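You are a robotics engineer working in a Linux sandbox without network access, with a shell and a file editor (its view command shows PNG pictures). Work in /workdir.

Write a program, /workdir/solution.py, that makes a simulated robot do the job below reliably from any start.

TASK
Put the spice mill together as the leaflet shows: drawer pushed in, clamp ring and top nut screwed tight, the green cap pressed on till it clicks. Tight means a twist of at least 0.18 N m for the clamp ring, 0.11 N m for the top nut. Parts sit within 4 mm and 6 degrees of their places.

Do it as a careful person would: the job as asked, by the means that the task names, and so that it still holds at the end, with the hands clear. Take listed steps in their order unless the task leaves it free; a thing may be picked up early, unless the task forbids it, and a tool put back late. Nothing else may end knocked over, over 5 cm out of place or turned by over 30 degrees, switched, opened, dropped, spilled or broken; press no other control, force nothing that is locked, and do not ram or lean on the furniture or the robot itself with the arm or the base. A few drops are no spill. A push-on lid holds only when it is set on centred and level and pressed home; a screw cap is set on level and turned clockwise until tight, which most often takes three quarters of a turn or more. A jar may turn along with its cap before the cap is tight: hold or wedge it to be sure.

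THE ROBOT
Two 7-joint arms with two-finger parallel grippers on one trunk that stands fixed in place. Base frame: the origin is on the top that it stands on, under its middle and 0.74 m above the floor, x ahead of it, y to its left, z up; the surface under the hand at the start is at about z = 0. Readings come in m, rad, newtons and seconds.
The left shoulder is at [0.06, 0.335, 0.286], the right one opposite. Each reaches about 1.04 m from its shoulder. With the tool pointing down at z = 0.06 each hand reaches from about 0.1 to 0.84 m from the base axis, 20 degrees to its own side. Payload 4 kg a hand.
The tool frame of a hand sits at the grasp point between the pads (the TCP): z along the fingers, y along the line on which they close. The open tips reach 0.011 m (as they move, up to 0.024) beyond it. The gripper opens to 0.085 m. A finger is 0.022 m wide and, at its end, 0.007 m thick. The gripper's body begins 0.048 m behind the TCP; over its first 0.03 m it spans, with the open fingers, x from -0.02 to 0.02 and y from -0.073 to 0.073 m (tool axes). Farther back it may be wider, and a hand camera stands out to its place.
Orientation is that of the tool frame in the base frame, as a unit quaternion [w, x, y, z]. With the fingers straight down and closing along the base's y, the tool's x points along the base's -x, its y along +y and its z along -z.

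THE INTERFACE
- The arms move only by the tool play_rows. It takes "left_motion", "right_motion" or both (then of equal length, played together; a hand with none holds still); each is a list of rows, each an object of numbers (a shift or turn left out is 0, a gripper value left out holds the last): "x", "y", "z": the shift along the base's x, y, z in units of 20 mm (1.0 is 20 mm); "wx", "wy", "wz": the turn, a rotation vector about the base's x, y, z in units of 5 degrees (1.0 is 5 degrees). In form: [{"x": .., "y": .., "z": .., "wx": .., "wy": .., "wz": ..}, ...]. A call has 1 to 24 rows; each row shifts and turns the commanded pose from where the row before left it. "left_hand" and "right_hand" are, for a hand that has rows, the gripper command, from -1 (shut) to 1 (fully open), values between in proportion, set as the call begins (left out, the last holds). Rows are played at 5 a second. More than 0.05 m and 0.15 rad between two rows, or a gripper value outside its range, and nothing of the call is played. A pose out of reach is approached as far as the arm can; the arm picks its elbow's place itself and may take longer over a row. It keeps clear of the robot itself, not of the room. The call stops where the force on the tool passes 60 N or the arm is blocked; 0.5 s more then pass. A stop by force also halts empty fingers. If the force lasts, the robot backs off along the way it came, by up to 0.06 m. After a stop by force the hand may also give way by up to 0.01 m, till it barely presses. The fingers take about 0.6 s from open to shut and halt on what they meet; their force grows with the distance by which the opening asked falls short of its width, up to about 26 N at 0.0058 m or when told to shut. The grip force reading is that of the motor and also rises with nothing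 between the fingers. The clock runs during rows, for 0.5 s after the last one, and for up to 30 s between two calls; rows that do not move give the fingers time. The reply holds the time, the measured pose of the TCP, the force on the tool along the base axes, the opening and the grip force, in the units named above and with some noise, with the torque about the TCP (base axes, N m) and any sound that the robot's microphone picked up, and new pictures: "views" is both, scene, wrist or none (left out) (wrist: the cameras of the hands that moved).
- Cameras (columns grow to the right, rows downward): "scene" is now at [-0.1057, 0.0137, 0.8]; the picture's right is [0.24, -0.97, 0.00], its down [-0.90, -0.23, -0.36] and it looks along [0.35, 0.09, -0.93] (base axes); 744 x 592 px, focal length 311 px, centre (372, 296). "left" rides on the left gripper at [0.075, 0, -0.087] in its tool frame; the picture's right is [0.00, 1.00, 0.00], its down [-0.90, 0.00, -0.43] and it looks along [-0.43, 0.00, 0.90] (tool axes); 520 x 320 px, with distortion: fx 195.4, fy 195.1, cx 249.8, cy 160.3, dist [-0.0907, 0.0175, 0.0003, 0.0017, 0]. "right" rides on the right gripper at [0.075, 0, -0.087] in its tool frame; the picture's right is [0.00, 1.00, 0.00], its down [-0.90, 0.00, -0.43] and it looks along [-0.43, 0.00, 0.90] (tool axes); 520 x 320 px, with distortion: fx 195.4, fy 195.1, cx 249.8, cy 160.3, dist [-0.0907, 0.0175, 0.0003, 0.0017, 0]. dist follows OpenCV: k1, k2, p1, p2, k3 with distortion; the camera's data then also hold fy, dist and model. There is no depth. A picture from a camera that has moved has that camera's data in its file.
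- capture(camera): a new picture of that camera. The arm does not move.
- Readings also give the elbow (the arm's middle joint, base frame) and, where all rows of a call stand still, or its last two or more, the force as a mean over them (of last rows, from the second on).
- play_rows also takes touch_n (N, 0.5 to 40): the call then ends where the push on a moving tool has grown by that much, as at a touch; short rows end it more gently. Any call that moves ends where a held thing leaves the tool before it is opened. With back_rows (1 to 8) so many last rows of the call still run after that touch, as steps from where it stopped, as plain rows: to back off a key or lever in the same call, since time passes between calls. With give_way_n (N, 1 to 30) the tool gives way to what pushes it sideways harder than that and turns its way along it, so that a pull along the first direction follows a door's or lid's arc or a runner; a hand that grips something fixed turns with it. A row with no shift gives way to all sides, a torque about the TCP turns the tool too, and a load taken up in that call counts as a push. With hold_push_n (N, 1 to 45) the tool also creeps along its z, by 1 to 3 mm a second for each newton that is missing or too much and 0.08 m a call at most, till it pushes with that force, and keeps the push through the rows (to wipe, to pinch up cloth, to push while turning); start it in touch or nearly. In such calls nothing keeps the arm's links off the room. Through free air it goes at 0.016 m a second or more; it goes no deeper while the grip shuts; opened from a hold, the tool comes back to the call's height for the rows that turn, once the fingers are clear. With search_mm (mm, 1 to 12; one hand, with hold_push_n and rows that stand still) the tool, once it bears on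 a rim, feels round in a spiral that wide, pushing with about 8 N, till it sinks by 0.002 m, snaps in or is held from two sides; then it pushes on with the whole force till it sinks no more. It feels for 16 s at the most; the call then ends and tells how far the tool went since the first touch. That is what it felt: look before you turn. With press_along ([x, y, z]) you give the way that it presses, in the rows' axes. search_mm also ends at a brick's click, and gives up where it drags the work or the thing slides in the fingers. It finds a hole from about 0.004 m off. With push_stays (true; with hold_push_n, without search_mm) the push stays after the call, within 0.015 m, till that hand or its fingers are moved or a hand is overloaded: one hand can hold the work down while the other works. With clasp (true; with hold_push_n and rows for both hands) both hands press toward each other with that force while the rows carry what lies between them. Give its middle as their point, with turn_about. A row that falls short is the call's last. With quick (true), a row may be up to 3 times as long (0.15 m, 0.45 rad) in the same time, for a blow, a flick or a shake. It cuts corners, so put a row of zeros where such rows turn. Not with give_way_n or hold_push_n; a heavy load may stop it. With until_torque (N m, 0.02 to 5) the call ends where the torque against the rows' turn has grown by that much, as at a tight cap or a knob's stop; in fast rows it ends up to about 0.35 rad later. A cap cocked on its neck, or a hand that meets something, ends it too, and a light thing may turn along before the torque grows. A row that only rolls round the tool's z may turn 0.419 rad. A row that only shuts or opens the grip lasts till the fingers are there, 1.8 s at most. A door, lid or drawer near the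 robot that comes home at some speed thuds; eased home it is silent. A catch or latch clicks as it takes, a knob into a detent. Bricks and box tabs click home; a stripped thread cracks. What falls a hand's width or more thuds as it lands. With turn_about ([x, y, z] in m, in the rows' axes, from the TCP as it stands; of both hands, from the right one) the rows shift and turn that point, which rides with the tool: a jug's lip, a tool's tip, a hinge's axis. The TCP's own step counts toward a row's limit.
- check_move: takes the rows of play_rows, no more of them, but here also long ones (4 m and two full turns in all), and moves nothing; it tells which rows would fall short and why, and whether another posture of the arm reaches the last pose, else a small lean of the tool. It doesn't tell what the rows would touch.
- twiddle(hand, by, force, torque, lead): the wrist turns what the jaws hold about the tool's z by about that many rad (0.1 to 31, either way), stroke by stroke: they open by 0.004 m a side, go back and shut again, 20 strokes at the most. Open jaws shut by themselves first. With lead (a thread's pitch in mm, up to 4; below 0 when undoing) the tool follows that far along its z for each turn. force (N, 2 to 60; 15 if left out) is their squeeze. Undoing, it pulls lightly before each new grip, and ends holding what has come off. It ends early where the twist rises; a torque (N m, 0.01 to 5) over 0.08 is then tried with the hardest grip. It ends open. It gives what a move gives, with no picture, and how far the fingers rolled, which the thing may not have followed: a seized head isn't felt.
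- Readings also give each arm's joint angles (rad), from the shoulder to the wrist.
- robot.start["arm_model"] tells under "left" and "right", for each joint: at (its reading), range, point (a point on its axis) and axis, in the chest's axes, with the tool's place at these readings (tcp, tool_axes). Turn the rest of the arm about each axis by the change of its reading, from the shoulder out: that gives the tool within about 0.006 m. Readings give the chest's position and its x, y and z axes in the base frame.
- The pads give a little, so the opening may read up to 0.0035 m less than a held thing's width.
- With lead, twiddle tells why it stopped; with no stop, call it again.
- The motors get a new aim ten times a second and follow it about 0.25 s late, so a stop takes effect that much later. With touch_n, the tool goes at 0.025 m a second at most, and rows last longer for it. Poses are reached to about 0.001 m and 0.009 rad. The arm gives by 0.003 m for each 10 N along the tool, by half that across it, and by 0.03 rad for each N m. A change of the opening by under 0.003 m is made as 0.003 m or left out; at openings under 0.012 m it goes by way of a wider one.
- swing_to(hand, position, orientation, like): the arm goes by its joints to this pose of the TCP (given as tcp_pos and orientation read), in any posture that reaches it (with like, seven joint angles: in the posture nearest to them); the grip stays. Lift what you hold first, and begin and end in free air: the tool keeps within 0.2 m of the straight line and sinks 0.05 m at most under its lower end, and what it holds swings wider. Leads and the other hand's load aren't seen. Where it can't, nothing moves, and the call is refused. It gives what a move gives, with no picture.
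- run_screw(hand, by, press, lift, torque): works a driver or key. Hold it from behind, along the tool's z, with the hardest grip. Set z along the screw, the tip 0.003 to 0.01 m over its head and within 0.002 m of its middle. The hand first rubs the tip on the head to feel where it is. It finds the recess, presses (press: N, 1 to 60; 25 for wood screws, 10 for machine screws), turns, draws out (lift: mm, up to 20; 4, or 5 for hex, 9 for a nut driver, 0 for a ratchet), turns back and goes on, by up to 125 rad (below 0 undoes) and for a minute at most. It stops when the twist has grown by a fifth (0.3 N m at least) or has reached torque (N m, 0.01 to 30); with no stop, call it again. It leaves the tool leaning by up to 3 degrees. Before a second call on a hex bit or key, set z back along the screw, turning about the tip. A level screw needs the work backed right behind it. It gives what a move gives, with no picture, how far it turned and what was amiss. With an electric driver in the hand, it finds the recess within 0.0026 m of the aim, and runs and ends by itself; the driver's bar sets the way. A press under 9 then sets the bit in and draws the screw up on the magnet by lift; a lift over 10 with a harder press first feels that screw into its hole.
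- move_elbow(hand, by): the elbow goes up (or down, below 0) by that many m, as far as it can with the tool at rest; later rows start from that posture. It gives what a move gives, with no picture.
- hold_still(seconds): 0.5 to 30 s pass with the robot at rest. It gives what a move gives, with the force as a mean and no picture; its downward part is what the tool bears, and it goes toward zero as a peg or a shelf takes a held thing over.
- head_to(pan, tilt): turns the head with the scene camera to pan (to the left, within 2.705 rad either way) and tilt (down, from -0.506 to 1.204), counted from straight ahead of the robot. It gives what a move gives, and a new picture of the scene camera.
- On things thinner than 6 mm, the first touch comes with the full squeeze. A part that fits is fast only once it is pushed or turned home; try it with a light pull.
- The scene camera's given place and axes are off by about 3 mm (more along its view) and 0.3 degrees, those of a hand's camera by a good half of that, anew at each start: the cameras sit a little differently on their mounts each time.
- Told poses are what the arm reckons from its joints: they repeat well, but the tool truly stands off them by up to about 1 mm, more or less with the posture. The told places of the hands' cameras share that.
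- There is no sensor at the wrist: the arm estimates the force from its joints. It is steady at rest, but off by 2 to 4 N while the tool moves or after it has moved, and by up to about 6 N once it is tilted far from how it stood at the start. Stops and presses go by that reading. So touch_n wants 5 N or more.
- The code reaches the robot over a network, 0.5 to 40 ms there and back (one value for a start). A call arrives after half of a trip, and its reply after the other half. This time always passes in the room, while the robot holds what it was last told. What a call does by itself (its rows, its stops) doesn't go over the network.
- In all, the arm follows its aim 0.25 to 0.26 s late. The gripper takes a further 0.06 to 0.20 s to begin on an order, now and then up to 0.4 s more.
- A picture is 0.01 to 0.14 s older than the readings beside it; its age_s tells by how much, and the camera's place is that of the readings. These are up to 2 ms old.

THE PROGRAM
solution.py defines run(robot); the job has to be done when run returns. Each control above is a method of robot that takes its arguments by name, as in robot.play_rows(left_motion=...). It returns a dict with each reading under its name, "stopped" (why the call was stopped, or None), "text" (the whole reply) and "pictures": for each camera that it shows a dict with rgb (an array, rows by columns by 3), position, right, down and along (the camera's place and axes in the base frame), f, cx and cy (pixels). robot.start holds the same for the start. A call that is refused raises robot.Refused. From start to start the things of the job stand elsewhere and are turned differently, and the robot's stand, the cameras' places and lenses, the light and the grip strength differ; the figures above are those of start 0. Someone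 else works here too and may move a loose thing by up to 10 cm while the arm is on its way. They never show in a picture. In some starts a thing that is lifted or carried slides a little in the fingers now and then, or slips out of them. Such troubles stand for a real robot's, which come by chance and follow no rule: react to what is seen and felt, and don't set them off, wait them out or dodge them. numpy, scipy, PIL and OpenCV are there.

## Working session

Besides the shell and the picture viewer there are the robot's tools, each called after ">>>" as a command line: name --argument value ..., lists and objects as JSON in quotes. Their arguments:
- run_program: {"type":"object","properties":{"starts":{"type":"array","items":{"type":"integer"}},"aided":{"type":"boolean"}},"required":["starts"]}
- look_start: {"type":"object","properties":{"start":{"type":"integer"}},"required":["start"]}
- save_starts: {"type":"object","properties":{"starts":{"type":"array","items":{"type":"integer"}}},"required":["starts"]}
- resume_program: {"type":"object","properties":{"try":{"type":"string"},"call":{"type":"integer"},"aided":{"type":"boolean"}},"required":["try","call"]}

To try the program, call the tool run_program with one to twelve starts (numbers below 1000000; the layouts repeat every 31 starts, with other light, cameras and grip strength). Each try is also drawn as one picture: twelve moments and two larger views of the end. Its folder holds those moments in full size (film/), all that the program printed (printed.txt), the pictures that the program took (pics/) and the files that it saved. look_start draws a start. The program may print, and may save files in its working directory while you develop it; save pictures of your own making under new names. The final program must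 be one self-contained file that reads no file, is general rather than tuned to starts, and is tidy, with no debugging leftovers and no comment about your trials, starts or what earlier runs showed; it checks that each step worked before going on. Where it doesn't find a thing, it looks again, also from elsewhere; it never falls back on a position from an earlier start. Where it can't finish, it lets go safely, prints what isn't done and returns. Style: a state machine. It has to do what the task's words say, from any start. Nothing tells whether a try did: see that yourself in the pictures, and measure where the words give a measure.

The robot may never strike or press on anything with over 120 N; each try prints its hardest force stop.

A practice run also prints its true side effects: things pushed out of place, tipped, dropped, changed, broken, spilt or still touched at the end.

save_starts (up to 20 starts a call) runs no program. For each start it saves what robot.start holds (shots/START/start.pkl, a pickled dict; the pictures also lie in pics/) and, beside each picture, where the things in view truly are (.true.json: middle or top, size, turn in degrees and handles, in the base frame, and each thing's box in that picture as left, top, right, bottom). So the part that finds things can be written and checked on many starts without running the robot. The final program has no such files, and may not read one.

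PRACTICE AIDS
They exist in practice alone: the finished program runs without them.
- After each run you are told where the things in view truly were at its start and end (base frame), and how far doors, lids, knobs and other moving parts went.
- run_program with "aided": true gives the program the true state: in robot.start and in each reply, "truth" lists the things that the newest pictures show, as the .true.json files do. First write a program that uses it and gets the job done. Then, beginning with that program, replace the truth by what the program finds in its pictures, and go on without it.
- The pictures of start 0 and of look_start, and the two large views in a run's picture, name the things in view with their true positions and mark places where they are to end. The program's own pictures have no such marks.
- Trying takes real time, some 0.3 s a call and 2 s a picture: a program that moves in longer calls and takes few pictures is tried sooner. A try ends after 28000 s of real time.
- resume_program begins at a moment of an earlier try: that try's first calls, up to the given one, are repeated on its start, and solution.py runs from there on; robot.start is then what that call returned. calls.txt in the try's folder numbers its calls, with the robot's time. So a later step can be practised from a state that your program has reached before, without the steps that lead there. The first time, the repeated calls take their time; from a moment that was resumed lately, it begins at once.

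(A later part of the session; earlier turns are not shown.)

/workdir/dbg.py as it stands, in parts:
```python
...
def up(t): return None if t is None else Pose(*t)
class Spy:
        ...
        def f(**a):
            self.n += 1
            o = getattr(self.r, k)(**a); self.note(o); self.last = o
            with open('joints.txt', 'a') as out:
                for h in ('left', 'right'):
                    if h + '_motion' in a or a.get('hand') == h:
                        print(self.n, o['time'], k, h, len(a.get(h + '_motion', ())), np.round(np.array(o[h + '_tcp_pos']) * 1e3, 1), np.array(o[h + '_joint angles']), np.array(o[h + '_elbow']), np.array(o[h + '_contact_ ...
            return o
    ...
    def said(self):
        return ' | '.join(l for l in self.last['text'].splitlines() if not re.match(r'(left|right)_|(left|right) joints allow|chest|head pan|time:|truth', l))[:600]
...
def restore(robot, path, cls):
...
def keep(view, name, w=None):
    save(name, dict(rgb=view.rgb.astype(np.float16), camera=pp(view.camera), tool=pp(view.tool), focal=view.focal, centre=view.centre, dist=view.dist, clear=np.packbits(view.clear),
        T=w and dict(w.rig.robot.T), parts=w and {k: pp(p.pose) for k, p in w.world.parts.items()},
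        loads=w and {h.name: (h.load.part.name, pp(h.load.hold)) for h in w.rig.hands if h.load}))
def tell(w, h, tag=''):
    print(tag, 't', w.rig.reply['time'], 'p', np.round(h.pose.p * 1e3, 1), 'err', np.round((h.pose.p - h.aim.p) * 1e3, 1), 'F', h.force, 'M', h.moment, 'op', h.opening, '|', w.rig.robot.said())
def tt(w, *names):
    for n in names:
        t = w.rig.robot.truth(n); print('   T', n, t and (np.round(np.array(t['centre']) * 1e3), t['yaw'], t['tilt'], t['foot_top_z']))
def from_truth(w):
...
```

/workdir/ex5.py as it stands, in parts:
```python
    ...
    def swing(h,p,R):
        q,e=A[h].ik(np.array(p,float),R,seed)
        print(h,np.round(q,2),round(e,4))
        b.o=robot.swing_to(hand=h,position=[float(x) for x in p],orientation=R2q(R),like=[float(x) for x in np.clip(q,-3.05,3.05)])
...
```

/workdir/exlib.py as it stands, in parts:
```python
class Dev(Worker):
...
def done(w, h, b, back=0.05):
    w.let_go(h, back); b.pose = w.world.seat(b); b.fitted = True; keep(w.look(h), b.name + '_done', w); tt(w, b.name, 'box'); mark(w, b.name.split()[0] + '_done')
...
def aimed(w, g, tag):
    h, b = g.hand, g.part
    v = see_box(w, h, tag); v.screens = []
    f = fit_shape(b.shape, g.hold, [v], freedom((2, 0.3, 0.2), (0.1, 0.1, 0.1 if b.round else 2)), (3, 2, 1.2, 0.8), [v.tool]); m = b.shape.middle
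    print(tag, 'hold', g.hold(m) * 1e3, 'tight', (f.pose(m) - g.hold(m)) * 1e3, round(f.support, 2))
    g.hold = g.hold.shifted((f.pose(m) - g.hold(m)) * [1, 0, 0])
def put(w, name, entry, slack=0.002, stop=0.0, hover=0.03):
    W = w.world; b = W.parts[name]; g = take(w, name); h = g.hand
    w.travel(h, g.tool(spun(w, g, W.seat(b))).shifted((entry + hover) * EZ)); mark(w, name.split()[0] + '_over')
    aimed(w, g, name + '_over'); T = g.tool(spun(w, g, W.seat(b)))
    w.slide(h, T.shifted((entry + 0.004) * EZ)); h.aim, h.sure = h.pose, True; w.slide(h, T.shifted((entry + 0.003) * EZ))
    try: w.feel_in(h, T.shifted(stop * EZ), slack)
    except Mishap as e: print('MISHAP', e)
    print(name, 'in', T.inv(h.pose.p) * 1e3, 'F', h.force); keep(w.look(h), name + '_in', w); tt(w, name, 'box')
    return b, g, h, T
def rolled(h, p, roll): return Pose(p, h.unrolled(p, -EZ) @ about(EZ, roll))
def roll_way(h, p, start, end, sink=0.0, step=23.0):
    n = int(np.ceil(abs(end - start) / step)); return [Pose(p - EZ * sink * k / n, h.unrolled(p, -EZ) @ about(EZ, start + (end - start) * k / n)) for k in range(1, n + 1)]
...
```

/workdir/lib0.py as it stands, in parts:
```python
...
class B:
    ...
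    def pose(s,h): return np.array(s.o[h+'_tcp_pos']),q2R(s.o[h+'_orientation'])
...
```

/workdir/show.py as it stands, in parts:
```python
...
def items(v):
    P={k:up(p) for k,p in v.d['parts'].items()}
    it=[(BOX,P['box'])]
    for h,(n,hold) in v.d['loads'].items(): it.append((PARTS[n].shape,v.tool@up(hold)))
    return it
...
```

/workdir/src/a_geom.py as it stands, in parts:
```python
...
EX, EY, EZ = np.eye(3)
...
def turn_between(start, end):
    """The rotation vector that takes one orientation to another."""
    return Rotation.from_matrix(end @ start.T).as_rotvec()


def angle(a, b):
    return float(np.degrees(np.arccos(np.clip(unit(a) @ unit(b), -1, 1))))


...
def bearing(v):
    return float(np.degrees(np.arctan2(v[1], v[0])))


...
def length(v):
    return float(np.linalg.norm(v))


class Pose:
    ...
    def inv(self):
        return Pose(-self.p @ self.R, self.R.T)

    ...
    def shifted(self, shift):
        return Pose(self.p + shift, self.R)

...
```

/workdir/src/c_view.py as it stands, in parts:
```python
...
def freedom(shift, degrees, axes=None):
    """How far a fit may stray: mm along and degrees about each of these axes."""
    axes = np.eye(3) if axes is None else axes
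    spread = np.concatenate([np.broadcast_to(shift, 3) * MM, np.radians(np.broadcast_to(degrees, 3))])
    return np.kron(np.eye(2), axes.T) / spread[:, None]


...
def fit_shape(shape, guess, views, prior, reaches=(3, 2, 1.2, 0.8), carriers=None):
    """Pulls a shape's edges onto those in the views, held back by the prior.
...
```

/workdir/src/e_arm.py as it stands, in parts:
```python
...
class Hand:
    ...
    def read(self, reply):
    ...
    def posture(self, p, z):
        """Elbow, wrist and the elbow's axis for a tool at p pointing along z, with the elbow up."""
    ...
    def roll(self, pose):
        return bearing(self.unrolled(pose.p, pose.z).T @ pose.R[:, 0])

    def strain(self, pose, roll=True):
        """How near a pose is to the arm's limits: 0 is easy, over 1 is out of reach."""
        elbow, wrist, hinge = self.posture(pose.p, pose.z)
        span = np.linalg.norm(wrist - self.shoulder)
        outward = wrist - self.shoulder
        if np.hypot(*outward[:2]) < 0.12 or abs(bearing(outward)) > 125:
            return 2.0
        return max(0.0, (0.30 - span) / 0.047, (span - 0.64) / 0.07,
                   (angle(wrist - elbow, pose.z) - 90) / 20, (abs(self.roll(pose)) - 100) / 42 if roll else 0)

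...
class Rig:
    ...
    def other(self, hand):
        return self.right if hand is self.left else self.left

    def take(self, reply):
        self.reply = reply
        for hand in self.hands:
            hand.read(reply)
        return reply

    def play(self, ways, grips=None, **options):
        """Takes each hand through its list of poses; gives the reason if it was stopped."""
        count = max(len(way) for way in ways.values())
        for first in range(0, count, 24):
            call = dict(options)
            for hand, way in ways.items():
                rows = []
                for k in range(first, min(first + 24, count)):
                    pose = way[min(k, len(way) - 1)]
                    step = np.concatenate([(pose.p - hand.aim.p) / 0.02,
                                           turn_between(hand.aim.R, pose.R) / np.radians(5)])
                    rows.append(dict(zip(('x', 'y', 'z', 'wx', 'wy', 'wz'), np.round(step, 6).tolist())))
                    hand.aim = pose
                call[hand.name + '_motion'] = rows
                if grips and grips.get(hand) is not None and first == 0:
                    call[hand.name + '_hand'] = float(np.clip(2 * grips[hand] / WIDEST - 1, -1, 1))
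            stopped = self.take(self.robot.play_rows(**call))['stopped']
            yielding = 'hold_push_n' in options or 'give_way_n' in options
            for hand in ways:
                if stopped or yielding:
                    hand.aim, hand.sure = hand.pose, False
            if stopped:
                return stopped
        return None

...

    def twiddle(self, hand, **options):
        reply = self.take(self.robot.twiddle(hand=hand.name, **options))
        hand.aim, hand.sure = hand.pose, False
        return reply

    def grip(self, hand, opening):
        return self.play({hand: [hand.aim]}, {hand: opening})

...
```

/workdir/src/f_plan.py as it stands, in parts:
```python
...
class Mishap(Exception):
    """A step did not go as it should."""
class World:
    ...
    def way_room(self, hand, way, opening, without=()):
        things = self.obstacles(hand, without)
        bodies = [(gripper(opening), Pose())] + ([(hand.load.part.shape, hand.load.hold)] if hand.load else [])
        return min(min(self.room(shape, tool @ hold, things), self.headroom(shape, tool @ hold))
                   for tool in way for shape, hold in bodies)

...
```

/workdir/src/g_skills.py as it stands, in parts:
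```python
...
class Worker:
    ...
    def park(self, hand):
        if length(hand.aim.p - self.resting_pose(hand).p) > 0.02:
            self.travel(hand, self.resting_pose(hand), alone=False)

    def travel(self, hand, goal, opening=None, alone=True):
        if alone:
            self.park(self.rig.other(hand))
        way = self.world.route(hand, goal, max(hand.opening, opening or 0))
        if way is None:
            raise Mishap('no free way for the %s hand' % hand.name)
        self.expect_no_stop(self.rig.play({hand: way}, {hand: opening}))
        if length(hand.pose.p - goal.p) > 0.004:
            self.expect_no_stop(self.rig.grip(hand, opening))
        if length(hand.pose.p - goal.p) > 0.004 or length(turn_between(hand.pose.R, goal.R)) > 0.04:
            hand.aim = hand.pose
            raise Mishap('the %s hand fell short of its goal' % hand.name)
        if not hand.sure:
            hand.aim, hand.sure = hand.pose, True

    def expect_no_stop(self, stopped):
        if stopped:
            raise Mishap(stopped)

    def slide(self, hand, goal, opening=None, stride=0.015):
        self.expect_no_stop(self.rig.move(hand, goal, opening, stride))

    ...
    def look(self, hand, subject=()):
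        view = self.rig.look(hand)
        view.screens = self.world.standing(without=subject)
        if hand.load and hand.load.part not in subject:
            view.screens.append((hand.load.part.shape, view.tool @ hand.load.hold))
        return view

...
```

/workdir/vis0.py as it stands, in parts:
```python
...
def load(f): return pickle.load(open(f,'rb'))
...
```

```bash
cd /workdir && cat runs/021_start10/joints.txt; cat kin0.py; python3 - <<'E'
import pickle,numpy as np
np.set_printoptions(precision=4,suppress=True,linewidth=200)
d=pickle.load(open('runs/019_start10/mark_hopper_over.pkl','rb'))
for h in ('left','right'):
    for k,v in d['arm_model'][h].items(): print(h,k,np.array(v).tolist() if k!='range' else '')
E
```

```text
100 213.4 play_rows right 24 [ 197.6 -598.4  310.4] [ 0.9  -0.77  1.12  1.88  0.68  1.65 -0.25] [-0.11 -0.56  0.59] [0.  0.1 0.6] 0.0672 
101 214.5 play_rows right 3 [ 183.5 -673.7  328.4] [ 1.   -0.92  1.13  1.66  0.84  1.85  0.22] [-0.11 -0.61  0.55] [-0.5  0.5  0.9] 0.0672 
102 215.3 play_rows left 1 [179.5 671.5 343.1] [-0.81  0.12  0.49  1.63 -0.06  1.41  1.31] [0.09 0.37 0.7 ] [ 0.3 -2.   0.5] 0.0 
103 219.6 play_rows right 14 [ 460.  -171.8  107.3] [ 2.93 -0.68  2.33  1.87  0.63  0.88 -2.  ] [ 0.32 -0.37  0.62] [-0.9  0.6 -0.7] 0.0173 
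104 221.1 play_rows right 1 [ 460.  -170.8  106.2] [ 2.93 -0.68  2.33  1.87  0.63  0.87 -2.01] [ 0.32 -0.37  0.61] [-0.9 -0.1 -0.6] 0.0173 
105 222.1 play_rows right 2 [ 418.5 -191.2  119.7] [ 2.85 -0.58  2.28  2.01  0.6   0.83 -2.  ] [ 0.28 -0.38  0.64] [ 0.8  1.5 -0.1] 0.0173 
106 224.4 play_rows right 9 [ 419.1 -190.7   75.1] [ 2.92 -0.67  2.37  2.05  0.71  0.72 -2.09] [ 0.31 -0.37  0.62] [-1.3 -0.1  1.7] 0.0173 
107 225.4 play_rows right 1 [ 418.9 -190.6   74.8] [ 2.92 -0.67  2.37  2.05  0.71  0.72 -2.1 ] [ 0.32 -0.37  0.62] [-0.7  0.2  1.7] 0.004 
108 226.5 play_rows right 3 [ 418.5 -190.7  110.3] [ 2.86 -0.61  2.29  2.01  0.63  0.81 -2.04] [ 0.29 -0.38  0.63] [-0.8 -1.8 -1.4] 0.004 
109 230.3 play_rows right 16 [347.3 -28.2 290.4] [ 3.06 -0.67  1.63  1.61  0.68  1.5  -0.75] [ 0.32 -0.34  0.62] [-0.6 -0.4 -2.8] 0.004 right hand out of reach, approached as far as the arm can: row 16 (row 16: joint 1 at its end (1 is at the shoulder); sh
110 231.0 play_rows right 1 [347.3 -28.5 290.3] [ 3.06 -0.67  1.63  1.61  0.68  1.5  -0.75] [ 0.32 -0.34  0.62] [-0.6 -0.4 -2.6] 0.004 
class Arm:
    def __init__(s,m,chest):
        s.at=np.array(m['at']); s.lim=np.array(m['range']); s.pt=np.array(m['point'])+chest
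        s.ax=np.array(m['axis']); s.ax/=np.linalg.norm(s.ax,axis=1)[:,None]
        s.tcp=np.array(m['tcp'])+chest; s.R=Rot.from_matrix(np.array(m['tool_axes']).T).as_matrix()
    def fk(s,q):
        R=np.eye(3); t=np.zeros(3); P=np.zeros((7,3)); A=np.zeros((7,3))
        Rs=Rot.from_rotvec(s.ax*(np.asarray(q)-s.at)[:,None]).as_matrix()
        for i in range(7):
            P[i]=R@s.pt[i]+t; A[i]=R@s.ax[i]
            t=t+R@(s.pt[i]-Rs[i]@s.pt[i]); R=R@Rs[i]
        return R@s.tcp+t,R@s.R,P,A
    def ik(s,p,R,q0,it=60):
        q=np.array(q0,float)
        for k in range(it):
            pp,RR,P,A=s.fk(q)
            e=np.r_[p-pp,Rot.from_matrix(R@RR.T).as_rotvec()*0.3]
            J=np.r_[np.cross(A,pp-P).T,A.T*0.3]
            Ji=J.T@np.linalg.inv(J@J.T+1e-4*np.eye(6))
            g=np.cross(A,P[3]-P)[:,2]; g[3:]=0
            g[2]-=0.02*q[2]
            d=Ji@e+(np.eye(7)-Ji@J)@g*(1.0 if k<it-10 else 0)
            d*=min(1,0.4/ (np.abs(d).max()+1e-9))
            q=q+d; q[6]=(q[6]+np.pi)%(2*np.pi)-np.pi; q[:6]=np.clip(q[:6],s.lim[:6,0],s.lim[:6,1])
        return q,np.linalg.norm(e)
def frame(z,x):
    z=np.array(z,float); z/=np.linalg.norm(z); x=np.array(x,float); x-=z*(x@z); x/=np.linalg.norm(x)
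    return np.c_[x,np.cross(z,x),z]
left at [-0.62221, 0.36373, -1.24721, 1.70379, 0.35133, 1.33238, 2.45166]
left range 
left point [[0.06, 0.33, -0.1283], [0.0569, 0.3344, 0.0], [0.114, 0.3832, 0.1966], [0.1714, 0.4219, 0.3954], [0.324, 0.2878, 0.3483], [0.4032, 0.2221, 0.3233], [0.4028, 0.2215, 0.1559]]
left axis [[0.0, 0.0, -1.0], [-0.5829, 0.8126, 0.0], [0.2891, 0.2074, 0.9346], [0.5346, 0.7749, -0.3373], [0.7488, -0.6194, -0.2361], [0.6368, 0.771, -0.0031], [-0.0019, -0.0024, -1.0]]
left slides [False, False, False, False, False, False, False]
left tcp [0.4026, 0.2212, 0.0138]
left tool_axes [[-1.0, 0.0005, 0.0019], [0.0005, 1.0, -0.0024], [-0.0019, -0.0024, -1.0]]
right at [0.21694, 0.37193, -0.45588, 1.3919, 0.16301, 1.41354, 2.47121]
right range 
right point [[0.06, -0.33, -0.1283], [0.0612, -0.3352, 0.0], [0.1372, -0.325, 0.196], [0.2081, -0.3035, 0.393], [0.3656, -0.1705, 0.3617], [0.4474, -0.1053, 0.3452], [0.4475, -0.1051, 0.1778]]
right axis [[0.0, 0.0, 1.0], [-0.2152, 0.9766, 0.0], [-0.3549, -0.0782, -0.9316], [-0.5938, 0.7886, 0.16], [-0.7738, -0.6141, 0.1554], [-0.6217, 0.7832, -0.0003], [-0.0011, -0.0005, 1.0]]
right slides [False, False, False, False, False, False, False]
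right tcp [0.4476, -0.105, 0.0357]
right tool_axes [[-1.0, -0.0005, -0.0011], [-0.0005, 1.0, 0.0005], [0.0011, 0.0005, -1.0]]
```

```bash
cd /workdir && python3 - <<'E'
s=open('src/e_arm.py').read()
s=s.replace('''    def strain(self, pose, roll=True):''','''    def plain_joints(self, pose):
        """About the joint angles that reach a pose with the elbow up."""
        elbow, wrist, hinge = self.posture(pose.p, pose.z)
        upper, fore = elbow - self.shoulder, wrist - elbow
        return np.radians([-self.side * bearing(wrist - self.shoulder), 90 - bearing([upper @ np.cross(hinge, EZ), upper[2]]),
                           0, angle(upper, fore), 0, angle(fore, pose.z), self.side * self.roll(pose)])

    def strain(self, pose, roll=True):''')
s=s.replace('''    def twiddle(self, hand, **options):''','''    def swing(self, hand, pose):
        x, y, z, w = Rotation.from_matrix(pose.R).as_quat()
        reply = self.take(self.robot.swing_to(hand=hand.name, position=pose.p.tolist(), orientation=[w, x, y, z],
                                              like=hand.plain_joints(pose).tolist()))
        hand.aim, hand.sure = (hand.pose, False) if reply['stopped'] else (pose, True)
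        return reply['stopped']

    def twiddle(self, hand, **options):''')
open('src/e_arm.py','w').write(s)
E
cat > ex.py <<'E'
def run(robot):
    w = Dev(Spy(robot)); L, R = w.rig.hands; W = w.world; from_truth(w); rig = w.rig
    def st(h, tag): print(tag, round(rig.reply['time'], 1), 'j', h.joints, 'plain', h.plain_joints(h.pose), 'err', (h.pose.p - h.aim.p) * 1e3, 'Mz', h.moment[2], rig.robot.said()[:100])
    for h in (R, L):
        w.park(rig.other(h)); st(rig.other(h), 'parked'); p = np.array([0.31, 0.0, 0.25])
        rig.swing(h, rolled(h, p, 0)); st(h, 'swing')
        for step in (8, 23):
            for a, b in ((0, -130), (-130, 130), (130, -130), (-130, 0)):
                rig.play({h: roll_way(h, p, a, b, 0, step)}); st(h, 'roll %d %d' % (step, b))
        rig.swing(h, rolled(h, p, 0)); st(h, 'swing')
        for tq in (0.08, 0.15, 0.25):
            for step in (6, 12):
                rig.play({h: roll_way(h, p, h.roll(h.aim), -100)}); rig.play({h: roll_way(h, p, -100, 100, 0.001, step)}, until_torque=tq); print('  tq', tq, step, round(h.roll(h.pose)), h.joints[2])
        for q, r in (([0.4, 0.1 * h.side, 0.25], 100), ([0.2, -0.2 * h.side, 0.2], -100), ([0.36, 0.42 * h.side, 0.2], 0), ([0.15, 0.05 * h.side, 0.2], 100), (p, 0)):
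            w.travel(h, rolled(h, np.array(q), r)); st(h, 'travel')
        for q, r in (([0.4, 0.1 * h.side, 0.25], 100), ([0.2, -0.2 * h.side, 0.2], -100), (p, 0)):
            rig.swing(h, rolled(h, np.array(q), r)); st(h, 'swing')
        rig.twiddle(h, by=3.0, force=20); st(h, 'tw')
E
./mk
```

```text
(no output)
```

>>> run_program --starts '[10]' --aided true

```text
start 10: the program ran to its end; ended at 258 s after 74 calls; force stops 0; side effects: none; picture: runs/022_start10/film.png
truly, at the start (base frame, m): spice mill box middle [0.311, 0.1, 0.053], turned 92.0 degrees; mill drawer middle [0.375, 0.387, 0.032], turned 22.0 degrees; burr ring middle [0.22, 0.309, 0.023], turned 34.0 degrees; mill spindle middle [0.39, 0.22, 0.078], turned -90.0 degrees; mill hopper middle [0.459, -0.171, 0.035], turned -78.0 degrees; hopper lid middle [0.365, -0.298, 0.024], turned -90.0 degrees; thrust washer middle [0.446, 0.282, 0.016], turned 127.0 degrees; mill crank middle [0.256, -0.201, 0.035], turned 175.0 degrees; lock collar middle [0.34, 0.29, 0.016], turned -90.0 degrees; crank knob middle [0.15, -0.108, 0.013], turned 73.0 degrees; clamp ring middle [0.165, 0.183, 0.008], turned 162.0 degrees; top nut middle [0.288, -0.148, 0.021], turned -17.0 degrees; knob cap middle [0.245, -0.313, 0.019], turned -169.0 degrees; spice mill leaflet middle [0.58, 0.26, 0.133], turned -90.0 degrees; white work board middle [0.34, 0.07, 0.012], turned -90.0 degrees
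truly, at the end (base frame, m): spice mill box middle [0.311, 0.1, 0.053], turned 92.0 degrees; mill drawer middle [0.375, 0.387, 0.032], turned 22.0 degrees; burr ring middle [0.22, 0.309, 0.023], turned 34.0 degrees; mill spindle middle [0.39, 0.22, 0.078], turned -90.0 degrees; mill hopper middle [0.459, -0.171, 0.035], turned -78.0 degrees; hopper lid middle [0.365, -0.298, 0.024], turned -90.0 degrees; thrust washer middle [0.446, 0.282, 0.016], turned 127.0 degrees; mill crank middle [0.256, -0.201, 0.035], turned 175.0 degrees; lock collar middle [0.34, 0.29, 0.016], turned -90.0 degrees; crank knob middle [0.15, -0.108, 0.013], turned 73.0 degrees; clamp ring middle [0.165, 0.183, 0.008], turned 162.0 degrees; top nut middle [0.288, -0.148, 0.021], turned -17.0 degrees; knob cap middle [0.245, -0.313, 0.019], turned -169.0 degrees; white work board middle [0.34, 0.07, 0.012], turned -90.0 degrees; yellow t-shirt middle [0.31, -0.497, 0.032], its own corners (two of the hem, then the upper outer ends) [[0.315, -0.576, 0.001], [0.306, -0.504, 0.001], [0.409, -0.448, 0.001], [0.234, -0.552, 0.001]], the middle of its top edge [0.333, -0.413, 0.005], 20% lying open; spice mill leaflet middle [0.58, 0.26, 0.133], turned -90.0 degrees
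7  1.67  0.17  1.17  2.1 ] plain [0.93 0.32 0.   1.67 0.   1.16 2.27] err [ 0.5  0.2 -0.2] Mz -0.13 
roll 8 -130 173.4 j [ 1.22  0.31  0.41  1.7  -0.13  1.16 -2.13] plain [ 0.92  0.32  0.    1.67  0.    1.15 -2.27] err [ 0.4  0.  -0.1] Mz -0.13 
roll 8 0 177.3 j [ 0.91  0.31 -0.02  1.68  0.01  1.15 -0.01] plain [ 0.92  0.32  0.    1.66  0.    1.16 -0.  ] err [ 0.2 -0.2  0. ] Mz -0.29 
roll 23 -130 179.7 j [ 1.81  0.87  1.74  1.72 -0.85  1.61 -1.36] plain [ 0.92  0.32  0.    1.67  0.    1.16 -2.27] err [-0.1  0.   0.2] Mz -0.05 
roll 23 130 183.6 j [ 0.13  0.97 -1.72  1.66  0.95  1.65  1.34] plain [0.92 0.32 0.   1.66 0.   1.16 2.27] err [0.4 0.4 0. ] Mz 0.01 
roll 23 -130 187.4 j [ 1.81  0.87  1.75  1.71 -0.85  1.61 -1.37] plain [ 0.93  0.32  0.    1.67  0.    1.15 -2.27] err [-0.2 -0.6  0.6] Mz -0.01 
roll 23 0 189.6 j [ 0.92  0.3   0.    1.68 -0.    1.15  0.01] plain [0.92 0.32 0.   1.67 0.   1.16 0.  ] err [0.5 0.2 0.3] Mz 0.08 
swing 190.4 j [ 0.92  0.3   0.01  1.68 -0.    1.15  0.01] plain [ 0.92  0.32  0.    1.67  0.    1.16 -0.  ] err [ 0.4  0.5 -0.3] Mz 0.11 
  tq 0.08 6 -91 1.248
  tq 0.08 12 -15 0.892
  tq 0.15 6 -60 1.445
  tq 0.15 12 -29 1.468
  tq 0.25 6 -69 1.651
  tq 0.25 12 -76 1.705
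travel 215.4 j [ 1.28  0.39  0.96  1.72 -0.35  1.21  2.12] plain [0.6  0.31 0.   1.68 0.   1.15 1.75] err [0. 0. 0.] Mz -0.13 
travel 220.2 j [ 1.85  0.86  1.14  1.3  -0.76  1.45 -1.21] plain [ 1.31  0.67  0.    1.25  0.    1.23 -1.75] err [ 0.3 -0.3  0.4] Mz -0.19 
travel 224.0 j [ 0.72  0.29  1.26  2.1  -0.34  0.98  0.45] plain [-0.27  0.16  0.    2.06  0.    0.92  0.  ] err [ 0.  -0.1  0.1] Mz -0.12 
travel 230.1 j [ 1.71  0.11  0.5   2.14 -0.06  0.91  1.82] plain [1.26 0.12 0.   2.11 0.   0.91 1.74] err [ 0.1 -0.8  0.6] Mz -0.06 
travel 233.7 j [ 1.58  0.4   0.93  1.7  -0.34  1.22  0.36] plain [0.92 0.32 0.   1.66 0.   1.16 0.  ] err [1.6 0.4 0.4] Mz -0.06 
swing 238.4 j [ 0.58  0.3  -0.01  1.69  0.    1.15  1.75] plain [0.6  0.31 0.   1.68 0.   1.15 1.75] err [ 0.4  0.2 -0.1] Mz -0.02 
swing 249.2 j [ 1.32  0.65  0.01  1.28 -0.01  1.21 -1.74] plain [ 1.31  0.66  0.    1.26  0.    1.22 -1.74] err [0.1 0.2 0.6] Mz -0.14 
swing 254.9 j [ 0.9   0.31 -0.03  1.68  0.01  1.15 -0.01] plain [ 0.92  0.32  0.    1.67  0.    1.16 -0.  ] err [0.1 0.2 0.1] Mz 0.03 
tw 257.5 j [ 0.9   0.31 -0.03  1.68  0.01  1.15 -0.01] plain [ 0.92  0.32  0.    1.67  0.    1.16 -0.  ] err [0. 0. 0.] Mz 0.03 fingers rolled: 0.0 | strokes: 0 | stopped: the jaws are shut, and hold nothing
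```

```bash
cd /workdir && cat runs/022_start10/printed.txt | cut -c1-200 | head -42
```

```text
parked 6.2 j [-1.78  0.18 -0.65  1.62  0.11  1.37  1.12] plain [-1.23  0.13  0.    1.65  0.    1.37  1.23] err [ 0.47  1.11 -0.4 ] Mz -0.11 
swing 13.9 j [ 0.92  0.3  -0.    1.68  0.    1.15  0.01] plain [ 0.93  0.31  0.    1.67  0.    1.16 -0.  ] err [-0.1  0.2  0. ] Mz 0.18 
roll 8 -130 17.9 j [ 0.59  0.34 -0.45  1.67  0.16  1.16  2.13] plain [0.93 0.31 0.   1.68 0.   1.15 2.27] err [ 0.1  0.5 -0.2] Mz 0.05 
roll 8 130 25.6 j [ 1.22  0.31  0.4   1.69 -0.13  1.16 -2.12] plain [ 0.93  0.32  0.    1.67  0.    1.16 -2.27] err [0.1 0.2 0.1] Mz 0.14 
roll 8 -130 33.2 j [ 0.57  0.35 -0.47  1.67  0.17  1.16  2.12] plain [0.93 0.32 0.   1.67 0.   1.15 2.27] err [ 0.3  0.4 -0.5] Mz -0.02 
roll 8 0 37.2 j [ 0.91  0.31 -0.01  1.68  0.    1.15  0.01] plain [ 0.93  0.32  0.    1.67  0.    1.16 -0.  ] err [ 0.3 -0.1  0. ] Mz 0.12 
roll 23 -130 39.5 j [ 0.12  0.96 -1.72  1.65  0.95  1.64  1.36] plain [0.93 0.32 0.   1.67 0.   1.16 2.27] err [0.5 0.3 0. ] Mz -0.06 
roll 23 130 43.3 j [ 1.81  0.88  1.75  1.72 -0.86  1.61 -1.36] plain [ 0.93  0.31  0.    1.67  0.    1.15 -2.28] err [-0.4  0.5  0.2] Mz 0.08 
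roll 23 -130 47.3 j [ 0.12  0.96 -1.72  1.66  0.95  1.64  1.35] plain [0.93 0.32 0.   1.67 0.   1.16 2.27] err [ 0.4 -0.  -0.6] Mz 0.07 
roll 23 0 49.4 j [ 0.92  0.3   0.    1.68 -0.    1.15  0.01] plain [ 0.93  0.31  0.    1.67  0.    1.16 -0.01] err [ 0.  -0.3  0.4] Mz 0.11 
swing 50.2 j [ 0.92  0.3  -0.    1.68  0.    1.15  0.01] plain [0.93 0.31 0.   1.67 0.   1.16 0.  ] err [ 0.2 -0.5  0.1] Mz 0.07 
  tq 0.08 6 -66 -1.121
  tq 0.08 12 100 -0.45
  tq 0.15 6 77 -0.766
  tq 0.15 12 100 -0.827
  tq 0.25 6 100 -0.876
  tq 0.25 12 100 -0.908
travel 97.8 j [ 0.01  0.41 -0.82  1.68  0.32  1.19 -2.04] plain [ 0.6   0.3   0.    1.69  0.    1.15 -1.74] err [0. 0. 0.] Mz 0.05 
travel 105.0 j [ 0.76  1.11 -1.49  1.26  1.1   1.64  1.05] plain [1.32 0.66 0.   1.27 0.   1.21 1.75] err [-1.1 -0.2 -1.6] Mz 0.01 
travel 112.1 j [-1.32  0.62 -1.52  2.05  0.69  1.16 -0.79] plain [-0.28  0.15  0.    2.09  0.    0.9   0.  ] err [-1.2 -1.  -1.7] Mz -0.02 
travel 114.9 j [ 0.31  0.3  -1.16  2.1   0.34  0.96 -2.14] plain [ 1.28  0.13  0.    2.11  0.    0.9  -1.75] err [-1.7 -0.6 -1.5] Mz 0.04 
travel 117.7 j [ 0.1   0.74 -1.46  1.67  0.75  1.42 -0.72] plain [ 0.93  0.31  0.    1.68  0.    1.15 -0.  ] err [-1.3 -1.4 -1.9] Mz 0.08 
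swing 122.2 j [ 0.6   0.3   0.01  1.7   0.    1.15 -1.73] plain [ 0.61  0.3   0.    1.69  0.    1.15 -1.75] err [-0.3 -0.2 -0.4] Mz 0.08 
swing 133.0 j [ 1.3   0.65 -0.02  1.28  0.02  1.21  1.74] plain [1.32 0.66 0.   1.26 0.   1.22 1.74] err [-0.1  0.1  0.2] Mz 0.17 
swing 138.7 j [ 0.92  0.3   0.01  1.69 -0.    1.15  0.02] plain [0.93 0.31 0.   1.67 0.   1.15 0.  ] err [-0.5  0.2  0. ] Mz -0.01 
tw 141.4 j [ 0.93  0.3   0.01  1.69 -0.    1.15  0.01] plain [ 0.93  0.31  0.    1.67  0.    1.15 -0.  ] err [0. 0. 0.] Mz -0.04 fingers rolled: 0.0 | strokes: 0 | stopped: the jaws are shut, and hold
parked 146.5 j [-0.31  0.21  1.13  1.66 -0.19  1.4   1.47] plain [-1.22  0.13  0.    1.65  0.    1.37  1.22] err [0. 0. 0.] Mz -0.01 
swing 154.1 j [ 0.92  0.31 -0.01  1.68  0.    1.16 -0.  ] plain [ 0.92  0.32  0.    1.66  0.    1.16 -0.  ] err [ 0.1  0.1 -0.2] Mz 0.12 
roll 8 -130 158.0 j [ 1.24  0.31  0.43  1.7  -0.14  1.16 -2.13] plain [ 0.92  0.32  0.    1.67  0.    1.16 -2.27] err [0.3 0.  0.2] Mz -0.22 
roll 8 130 165.7 j [ 0.57  0.35 -0.47  1.67  0.17  1.17  2.1 ] plain [0.93 0.32 0.   1.67 0.   1.16 2.27] err [ 0.5  0.2 -0.2] Mz -0.13 
roll 8 -130 173.4 j [ 1.22  0.31  0.41  1.7  -0.13  1.16 -2.13] plain [ 0.92  0.32  0.    1.67  0.    1.15 -2.27] err [ 0.4  0.  -0.1] Mz -0.13 
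roll 8 0 177.3 j [ 0.91  0.31 -0.02  1.68  0.01  1.15 -0.01] plain [ 0.92  0.32  0.    1.66  0.    1.16 -0.  ] err [ 0.2 -0.2  0. ] Mz -0.29 
roll 23 -130 179.7 j [ 1.81  0.87  1.74  1.72 -0.85  1.61 -1.36] plain [ 0.92  0.32  0.    1.67  0.    1.16 -2.27] err [-0.1  0.   0.2] Mz -0.05 
roll 23 130 183.6 j [ 0.13  0.97 -1.72  1.66  0.95  1.65  1.34] plain [0.92 0.32 0.   1.66 0.   1.16 2.27] err [0.4 0.4 0. ] Mz 0.01 
roll 23 -130 187.4 j [ 1.81  0.87  1.75  1.71 -0.85  1.61 -1.37] plain [ 0.93  0.32  0.    1.67  0.    1.15 -2.27] err [-0.2 -0.6  0.6] Mz -0.01 
roll 23 0 189.6 j [ 0.92  0.3   0.    1.68 -0.    1.15  0.01] plain [0.92 0.32 0.   1.67 0.   1.16 0.  ] err [0.5 0.2 0.3] Mz 0.08 
swing 190.4 j [ 0.92  0.3   0.01  1.68 -0.    1.15  0.01] plain [ 0.92  0.32  0.    1.67  0.    1.16 -0.  ] err [ 0.4  0.5 -0.3] Mz 0.11 
  tq 0.08 6 -91 1.248
  tq 0.08 12 -15 0.892
  tq 0.15 6 -60 1.445
  tq 0.15 12 -29 1.468
  tq 0.25 6 -69 1.651
```

```bash
cd /workdir && python3 - <<'E'
s=open('src/e_arm.py').read()
s=s.replace('''            stopped = self.take(self.robot.play_rows(**call))['stopped']
''','''            reply = self.take(self.robot.play_rows(**call))
            stopped = reply['stopped'] or ('a pose was out of reach' if 'out of reach' in reply['text'] else None)
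''')
open('src/e_arm.py','w').write(s)
s=open('src/g_skills.py').read()
a=s.index("        self.expect_no_stop(self.rig.play({hand: way}, {hand: opening}))"); b=s.index("    def expect_no_stop")
s=s[:a]+'''        stopped = self.rig.play({hand: way}, {hand: opening})
        roomy = self.world.way_room(hand, [hand.pose, goal], hand.opening) >= 0.02
        if stopped and not (roomy and 'reach' in stopped and length(goal.p - hand.pose.p) < 0.06):
            raise Mishap(stopped)
        if roomy and (abs(hand.joints[2]) > 0.5 or not hand.sure):
            self.expect_no_stop(self.rig.swing(hand, goal))
        if length(hand.pose.p - goal.p) > 0.004:
            self.expect_no_stop(self.rig.grip(hand, opening))
        if length(hand.pose.p - goal.p) > 0.004 or length(turn_between(hand.pose.R, goal.R)) > 0.04:
            hand.aim, hand.sure = hand.pose, False
            raise Mishap('the %s hand fell short of its goal' % hand.name)

'''+s[b:]
open('src/g_skills.py','w').write(s)
s=open('exlib.py').read()
s=s.replace("""    print(tag, 'hold', g.hold(m) * 1e3, 'tight', (f.pose(m) - g.hold(m)) * 1e3, round(f.support, 2))
    g.hold = g.hold.shifted((f.pose(m) - g.hold(m)) * [1, 0, 0])
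""","""    print(tag, 'hold', g.hold(m) * 1e3, 'tight', (f.pose(m) - g.hold(m)) * 1e3, round(f.support, 2))
    f2 = fit_shape(b.shape, g.hold, [v], freedom(3, (4, 4, 0.1 if b.round else 4)), (4, 3, 2, 1.2, 0.8), [v.tool])
    print('    free', (f2.pose(m) - g.hold(m)) * 1e3, np.degrees(turn_between(g.hold.R, f2.pose.R)), round(f2.support, 2)); tt(w, b.name)
    g.hold = f2.pose if b.name == 'hopper' else g.hold.shifted((f.pose(m) - g.hold(m)) * [1, 0, 0])
""")
s=s.replace("h.aim, h.sure = h.pose, True; w.slide(h, T.shifted((entry + 0.003) * EZ))","print('    err', T.inv(h.pose.p)[:2] * 1e3)")
s+='''
def screw(w, h, name, pitch, torque, n=5, by=9.0):
    for k in range(n):
        r = w.rig.twiddle(h, by=by, force=20, torque=torque, lead=pitch); tell(w, h, 'tw'); keep(w.look(h), name.split()[0] + '_tw%d' % k, w); tt(w, name, 'box')
        if r['stopped']: print({k: v for k, v in r.items() if not k.startswith(('left', 'right', 'chest', 'head', 'text', 'pictures', 'truth'))}); break
'''
open('exlib.py','w').write(s)
E
cat > ex.py <<'E'
def run(robot):
    t0 = time.time(); w, _ = restore(robot, '/workdir/runs/019_start10/mark_clamp_on.pkl', Dev); L, R = w.rig.hands; W = w.world
    h = R; g = h.load; b = g.part
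    screw(w, h, 'clamp ring', 2, 0.28); done(w, h, b)
    b, g, h, T = put(w, 'spindle', 0.036); done(w, h, b, 0.06)
    b, g, h, T = put(w, 'hopper', 0.105, slack=0.004); done(w, h, b, 0.06)
    b, g, h, T = put(w, 'lid', 0.06, slack=0.003); done(w, h, b, 0.06)
    b, g, h, T = put(w, 'thrust washer', 0.036, slack=0.003); done(w, h, b, 0.06)
    print(time.time() - t0)
E
./mk
```

```text
(no output)
```

>>> resume_program --try "019_start10" --call 86 --aided true

```text
start 10: the program ran to its end; ended at 419 s after 82 calls; force stops 0; side effects: none; picture: runs/023_start10/film.png
truly, at the start (base frame, m): spice mill box middle [0.311, 0.1, 0.053], turned 92.0 degrees; mill drawer middle [0.375, 0.387, 0.032], turned 22.0 degrees; burr ring middle [0.22, 0.309, 0.023], turned 34.0 degrees; mill spindle middle [0.39, 0.22, 0.078], turned -90.0 degrees; mill hopper middle [0.459, -0.171, 0.035], turned -78.0 degrees; hopper lid middle [0.365, -0.298, 0.024], turned -90.0 degrees; thrust washer middle [0.446, 0.282, 0.016], turned 127.0 degrees; mill crank middle [0.256, -0.201, 0.035], turned 175.0 degrees; lock collar middle [0.34, 0.29, 0.016], turned -90.0 degrees; crank knob middle [0.15, -0.108, 0.013], turned 73.0 degrees; clamp ring middle [0.165, 0.183, 0.008], turned 162.0 degrees; top nut middle [0.288, -0.148, 0.021], turned -17.0 degrees; knob cap middle [0.245, -0.313, 0.019], turned -169.0 degrees; spice mill leaflet middle [0.58, 0.26, 0.133], turned -90.0 degrees; white work board middle [0.34, 0.07, 0.012], turned -90.0 degrees
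truly, at the end (base frame, m): spice mill box middle [0.311, 0.01, 0.053], turned -90.0 degrees; mill drawer middle [0.291, 0.011, 0.042], turned -90.0 degrees; mill spindle middle [0.312, 0.01, 0.132], turned -135.0 degrees; mill hopper middle [0.311, 0.011, 0.121], turned 30.0 degrees; hopper lid middle [0.312, 0.01, 0.15], turned -30.0 degrees; thrust washer middle [0.312, 0.01, 0.166], turned 120.0 degrees; mill crank middle [0.256, -0.201, 0.035], turned 175.0 degrees; lock collar middle [0.34, 0.29, 0.016], turned -90.0 degrees; crank knob middle [0.15, -0.108, 0.013], turned 73.0 degrees; top nut middle [0.288, -0.148, 0.021], turned -17.0 degrees; knob cap middle [0.245, -0.313, 0.019], turned -169.0 degrees; white work board middle [0.34, 0.07, 0.012], turned -90.0 degrees; yellow t-shirt middle [0.31, -0.497, 0.032], its own corners (two of the hem, then the upper outer ends) [[0.315, -0.576, 0.001], [0.306, -0.504, 0.001], [0.409, -0.448, 0.001], [0.234, -0.552, 0.001]], the middle of its top edge [0.333, -0.413, 0.005], 20% lying open; spice mill leaflet middle [0.58, 0.26, 0.133], turned -90.0 degrees
 417.5 -190.8  109.9] err [-0.8  0.5  0.5] F [-0.4  0.6 -2.2] M [ 0.06 -0.14  0.07] op 0.004 | 
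MARK hopper_over call 122 t 329.5
hopper_over box [ 0.55  1.55 -0.04] -0.07 0.72 198
hopper_over hold [  0.77 -45.59  39.28] tight [ 0.06 -0.03 -0.01] 0.28
    free [-1.43  1.46  1.13] [-1.83  0.71  0.02] 0.76
   T hopper (array([310.,   8., 254.]), 32.0, 2, [0.229, 0.279])
    err [-0.72 -3.65]
hopper in [-0.04  0.55 -2.29] F [-0.7 -0.2 -1. ]
   T hopper (array([311.,  11., 121.]), 30.0, 0, [0.098, 0.144])
   T box (array([311.,  10.,  53.]), -90.0, 0, [0.012, 0.094])
   T hopper (array([311.,  11., 121.]), 30.0, 0, [0.098, 0.144])
   T box (array([311.,  10.,  53.]), -90.0, 0, [0.012, 0.094])
MARK hopper_done call 132 t 352.4
lid right seen [ 0.69 -0.04 -0.02] 0.68 open 0.042 pitch 0
taken t 362.2 p [ 366.  -297.8   83.5] err [0.3 0.2 0.6] F [-0.7 -0.5 -3.3] M [ 0.12 -0.25  0.05] op 0.0281 | 
MARK lid_over call 140 t 365.4
lid_over box [ 0.35 -0.14 -0.02] -0.04 0.78 183
lid_over hold [ 0.13  0.02 24.1 ] tight [-1.02  0.06  0.04] 0.68
    free [-1.17  0.13  0.67] [-0.19  0.39 -0.  ] 0.74
   T lid (array([311.,  11., 240.]), -30.0, 0, [0.228, 0.253])
    err [-0.01 -0.93]
   peck 0 [ 0.27 -0.85] [ 0.4  -0.82] 0.0 [-1.5 -1.5  5. ]
   peck 1 [-0.2  0. ] [-0.18  0.56] -2.6 [-0.3 -0.7  0.4]
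lid in [-0.76  0.56  0.55] F [-1.2 -0.1  3.6]
   T lid (array([312.,  10., 150.]), -30.0, 0, [0.138, 0.162])
   T box (array([311.,  10.,  53.]), -90.0, 0, [0.012, 0.094])
   T lid (array([312.,  10., 150.]), -30.0, 0, [0.138, 0.162])
   T box (array([311.,  10.,  53.]), -90.0, 0, [0.012, 0.094])
MARK lid_done call 150 t 383.2
thrust washer left seen [-0.57 -0.82 -0.02] 0.67 open 0.038 pitch 0
taken t 401.3 p [445.7 281.1  73.2] err [ 0.3 -0.1  0.8] F [ 1.  -0.4  1.1] M [-0.12  0.31 -0.17] op 0.0232 | 
MARK thrust_over call 160 t 406.1
thrust washer_over box [-0.63 -1.24  0.02] 0.21 0.63 156
thrust washer_over hold [-0.  -0.  21.9] tight [-0.13 -0.03  0.  ] 0.45
    free [-2.18  0.24  2.2 ] [ 0.14  4.45 -0.  ] 0.67
   T thrust washer (array([313.,  12., 234.]), 120.0, 1, [0.229, 0.238])
    err [-0.2  -0.45]
thrust washer in [-0.13 -0.1   1.16] F [ 1.2 -0.9  3.3]
   T thrust washer (array([312.,  10., 166.]), 120.0, 1, [0.162, 0.17])
   T box (array([311.,  10.,  53.]), -90.0, 0, [0.012, 0.094])
   T thrust washer (array([312.,  10., 166.]), 120.0, 0, [0.162, 0.17])
   T box (array([311.,  10.,  53.]), -90.0, 0, [0.012, 0.094])
MARK thrust_done call 168 t 419.2
572.7263519763947
```

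```bash
cd /workdir && grep -v "T box" runs/023_start10/printed.txt | cut -c1-260 | head -70
```

```text
tw t 203.5 p [311.9  10.4 113.2] err [0. 0. 0.] F [-0.2 -1.8 -0.2] M [ 0.3  -0.11  0.06] op 0.0684 | fingers rolled: 9.006 | strokes: 4
   T clamp ring (array([312.,  10.,  99.]), 82.0, 0, [0.091, 0.107])
tw t 249.1 p [311.8  10.9 111.2] err [0. 0. 0.] F [-1.2 -0.1  0.2] M [ 0.07 -0.29  0.16] op 0.0684 | fingers rolled: 9.006 | strokes: 4
   T clamp ring (array([312.,  10.,  96.]), -74.0, 0, [0.088, 0.104])
tw t 264.2 p [311.8  10.2 111. ] err [0. 0. 0.] F [-1.1 -0.4  0.8] M [ 0.25 -0.27  0.27] op 0.0676 | fingers rolled: 0.733 | strokes: 2 | stopped: the twist at the wrist rose to the torque asked for
   T clamp ring (array([311.,  10.,  96.]), -134.0, 0, [0.088, 0.104])
{'stopped': 'the twist at the wrist rose to the torque asked for', 'time': 264.2, 'fingers rolled': 0.733, 'strokes': 2}
   T clamp ring (array([311.,  10.,  96.]), -134.0, 0, [0.088, 0.104])
MARK clamp_done call 95 t 267.8
spindle left seen [-1.32 -1.16 -0.01] 0.6 open 0.025 pitch 0
taken t 288.5 p [388.8 218.3 151.6] err [ 0.1 -0.5  0. ] F [-0.2  1.   0. ] M [-0.16 -0.09 -0.07] op 0.0108 | 
MARK spindle_over call 105 t 292.7
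spindle_over box [-1.27  0.42 -0.08] 0.35 0.71 187
spindle_over hold [-0.33  0.   38.6 ] tight [0.15 0.06 0.  ] 0.4
    free [-0.37  0.08  1.21] [0.55 0.03 0.  ] 0.48
   T spindle (array([314.,   9., 198.]), -135.0, 0, [0.132, 0.263])
    err [-0.59  0.37]
spindle in [-0.45  0.23  0.1 ] F [-0.3 -0.4  2.9]
   T spindle (array([312.,  10., 132.]), -135.0, 0, [0.066, 0.197])
   T spindle (array([312.,  10., 132.]), -135.0, 0, [0.066, 0.197])
MARK spindle_done call 113 t 304.9
hopper right seen [-0.02  0.4  -0.06] 0.65 open 0.0168 pitch 0
taken t 325.2 p [ 417.5 -190.8  109.9] err [-0.8  0.5  0.5] F [-0.4  0.6 -2.2] M [ 0.06 -0.14  0.07] op 0.004 | 
MARK hopper_over call 122 t 329.5
hopper_over box [ 0.55  1.55 -0.04] -0.07 0.72 198
hopper_over hold [  0.77 -45.59  39.28] tight [ 0.06 -0.03 -0.01] 0.28
    free [-1.43  1.46  1.13] [-1.83  0.71  0.02] 0.76
   T hopper (array([310.,   8., 254.]), 32.0, 2, [0.229, 0.279])
    err [-0.72 -3.65]
hopper in [-0.04  0.55 -2.29] F [-0.7 -0.2 -1. ]
   T hopper (array([311.,  11., 121.]), 30.0, 0, [0.098, 0.144])
   T hopper (array([311.,  11., 121.]), 30.0, 0, [0.098, 0.144])
MARK hopper_done call 132 t 352.4
lid right seen [ 0.69 -0.04 -0.02] 0.68 open 0.042 pitch 0
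taken t 362.2 p [ 366.  -297.8   83.5] err [0.3 0.2 0.6] F [-0.7 -0.5 -3.3] M [ 0.12 -0.25  0.05] op 0.0281 | 
MARK lid_over call 140 t 365.4
lid_over box [ 0.35 -0.14 -0.02] -0.04 0.78 183
lid_over hold [ 0.13  0.02 24.1 ] tight [-1.02  0.06  0.04] 0.68
    free [-1.17  0.13  0.67] [-0.19  0.39 -0.  ] 0.74
   T lid (array([311.,  11., 240.]), -30.0, 0, [0.228, 0.253])
    err [-0.01 -0.93]
   peck 0 [ 0.27 -0.85] [ 0.4  -0.82] 0.0 [-1.5 -1.5  5. ]
   peck 1 [-0.2  0. ] [-0.18  0.56] -2.6 [-0.3 -0.7  0.4]
lid in [-0.76  0.56  0.55] F [-1.2 -0.1  3.6]
   T lid (array([312.,  10., 150.]), -30.0, 0, [0.138, 0.162])
   T lid (array([312.,  10., 150.]), -30.0, 0, [0.138, 0.162])
MARK lid_done call 150 t 383.2
thrust washer left seen [-0.57 -0.82 -0.02] 0.67 open 0.038 pitch 0
taken t 401.3 p [445.7 281.1  73.2] err [ 0.3 -0.1  0.8] F [ 1.  -0.4  1.1] M [-0.12  0.31 -0.17] op 0.0232 | 
MARK thrust_over call 160 t 406.1
thrust washer_over box [-0.63 -1.24  0.02] 0.21 0.63 156
thrust washer_over hold [-0.  -0.  21.9] tight [-0.13 -0.03  0.  ] 0.45
    free [-2.18  0.24  2.2 ] [ 0.14  4.45 -0.  ] 0.67
   T thrust washer (array([313.,  12., 234.]), 120.0, 1, [0.229, 0.238])
    err [-0.2  -0.45]
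thrust washer in [-0.13 -0.1   1.16] F [ 1.2 -0.9  3.3]
   T thrust washer (array([312.,  10., 166.]), 120.0, 1, [0.162, 0.17])
   T thrust washer (array([312.,  10., 166.]), 120.0, 0, [0.162, 0.17])
MARK thrust_done call 168 t 419.2
572.7263519763947
```

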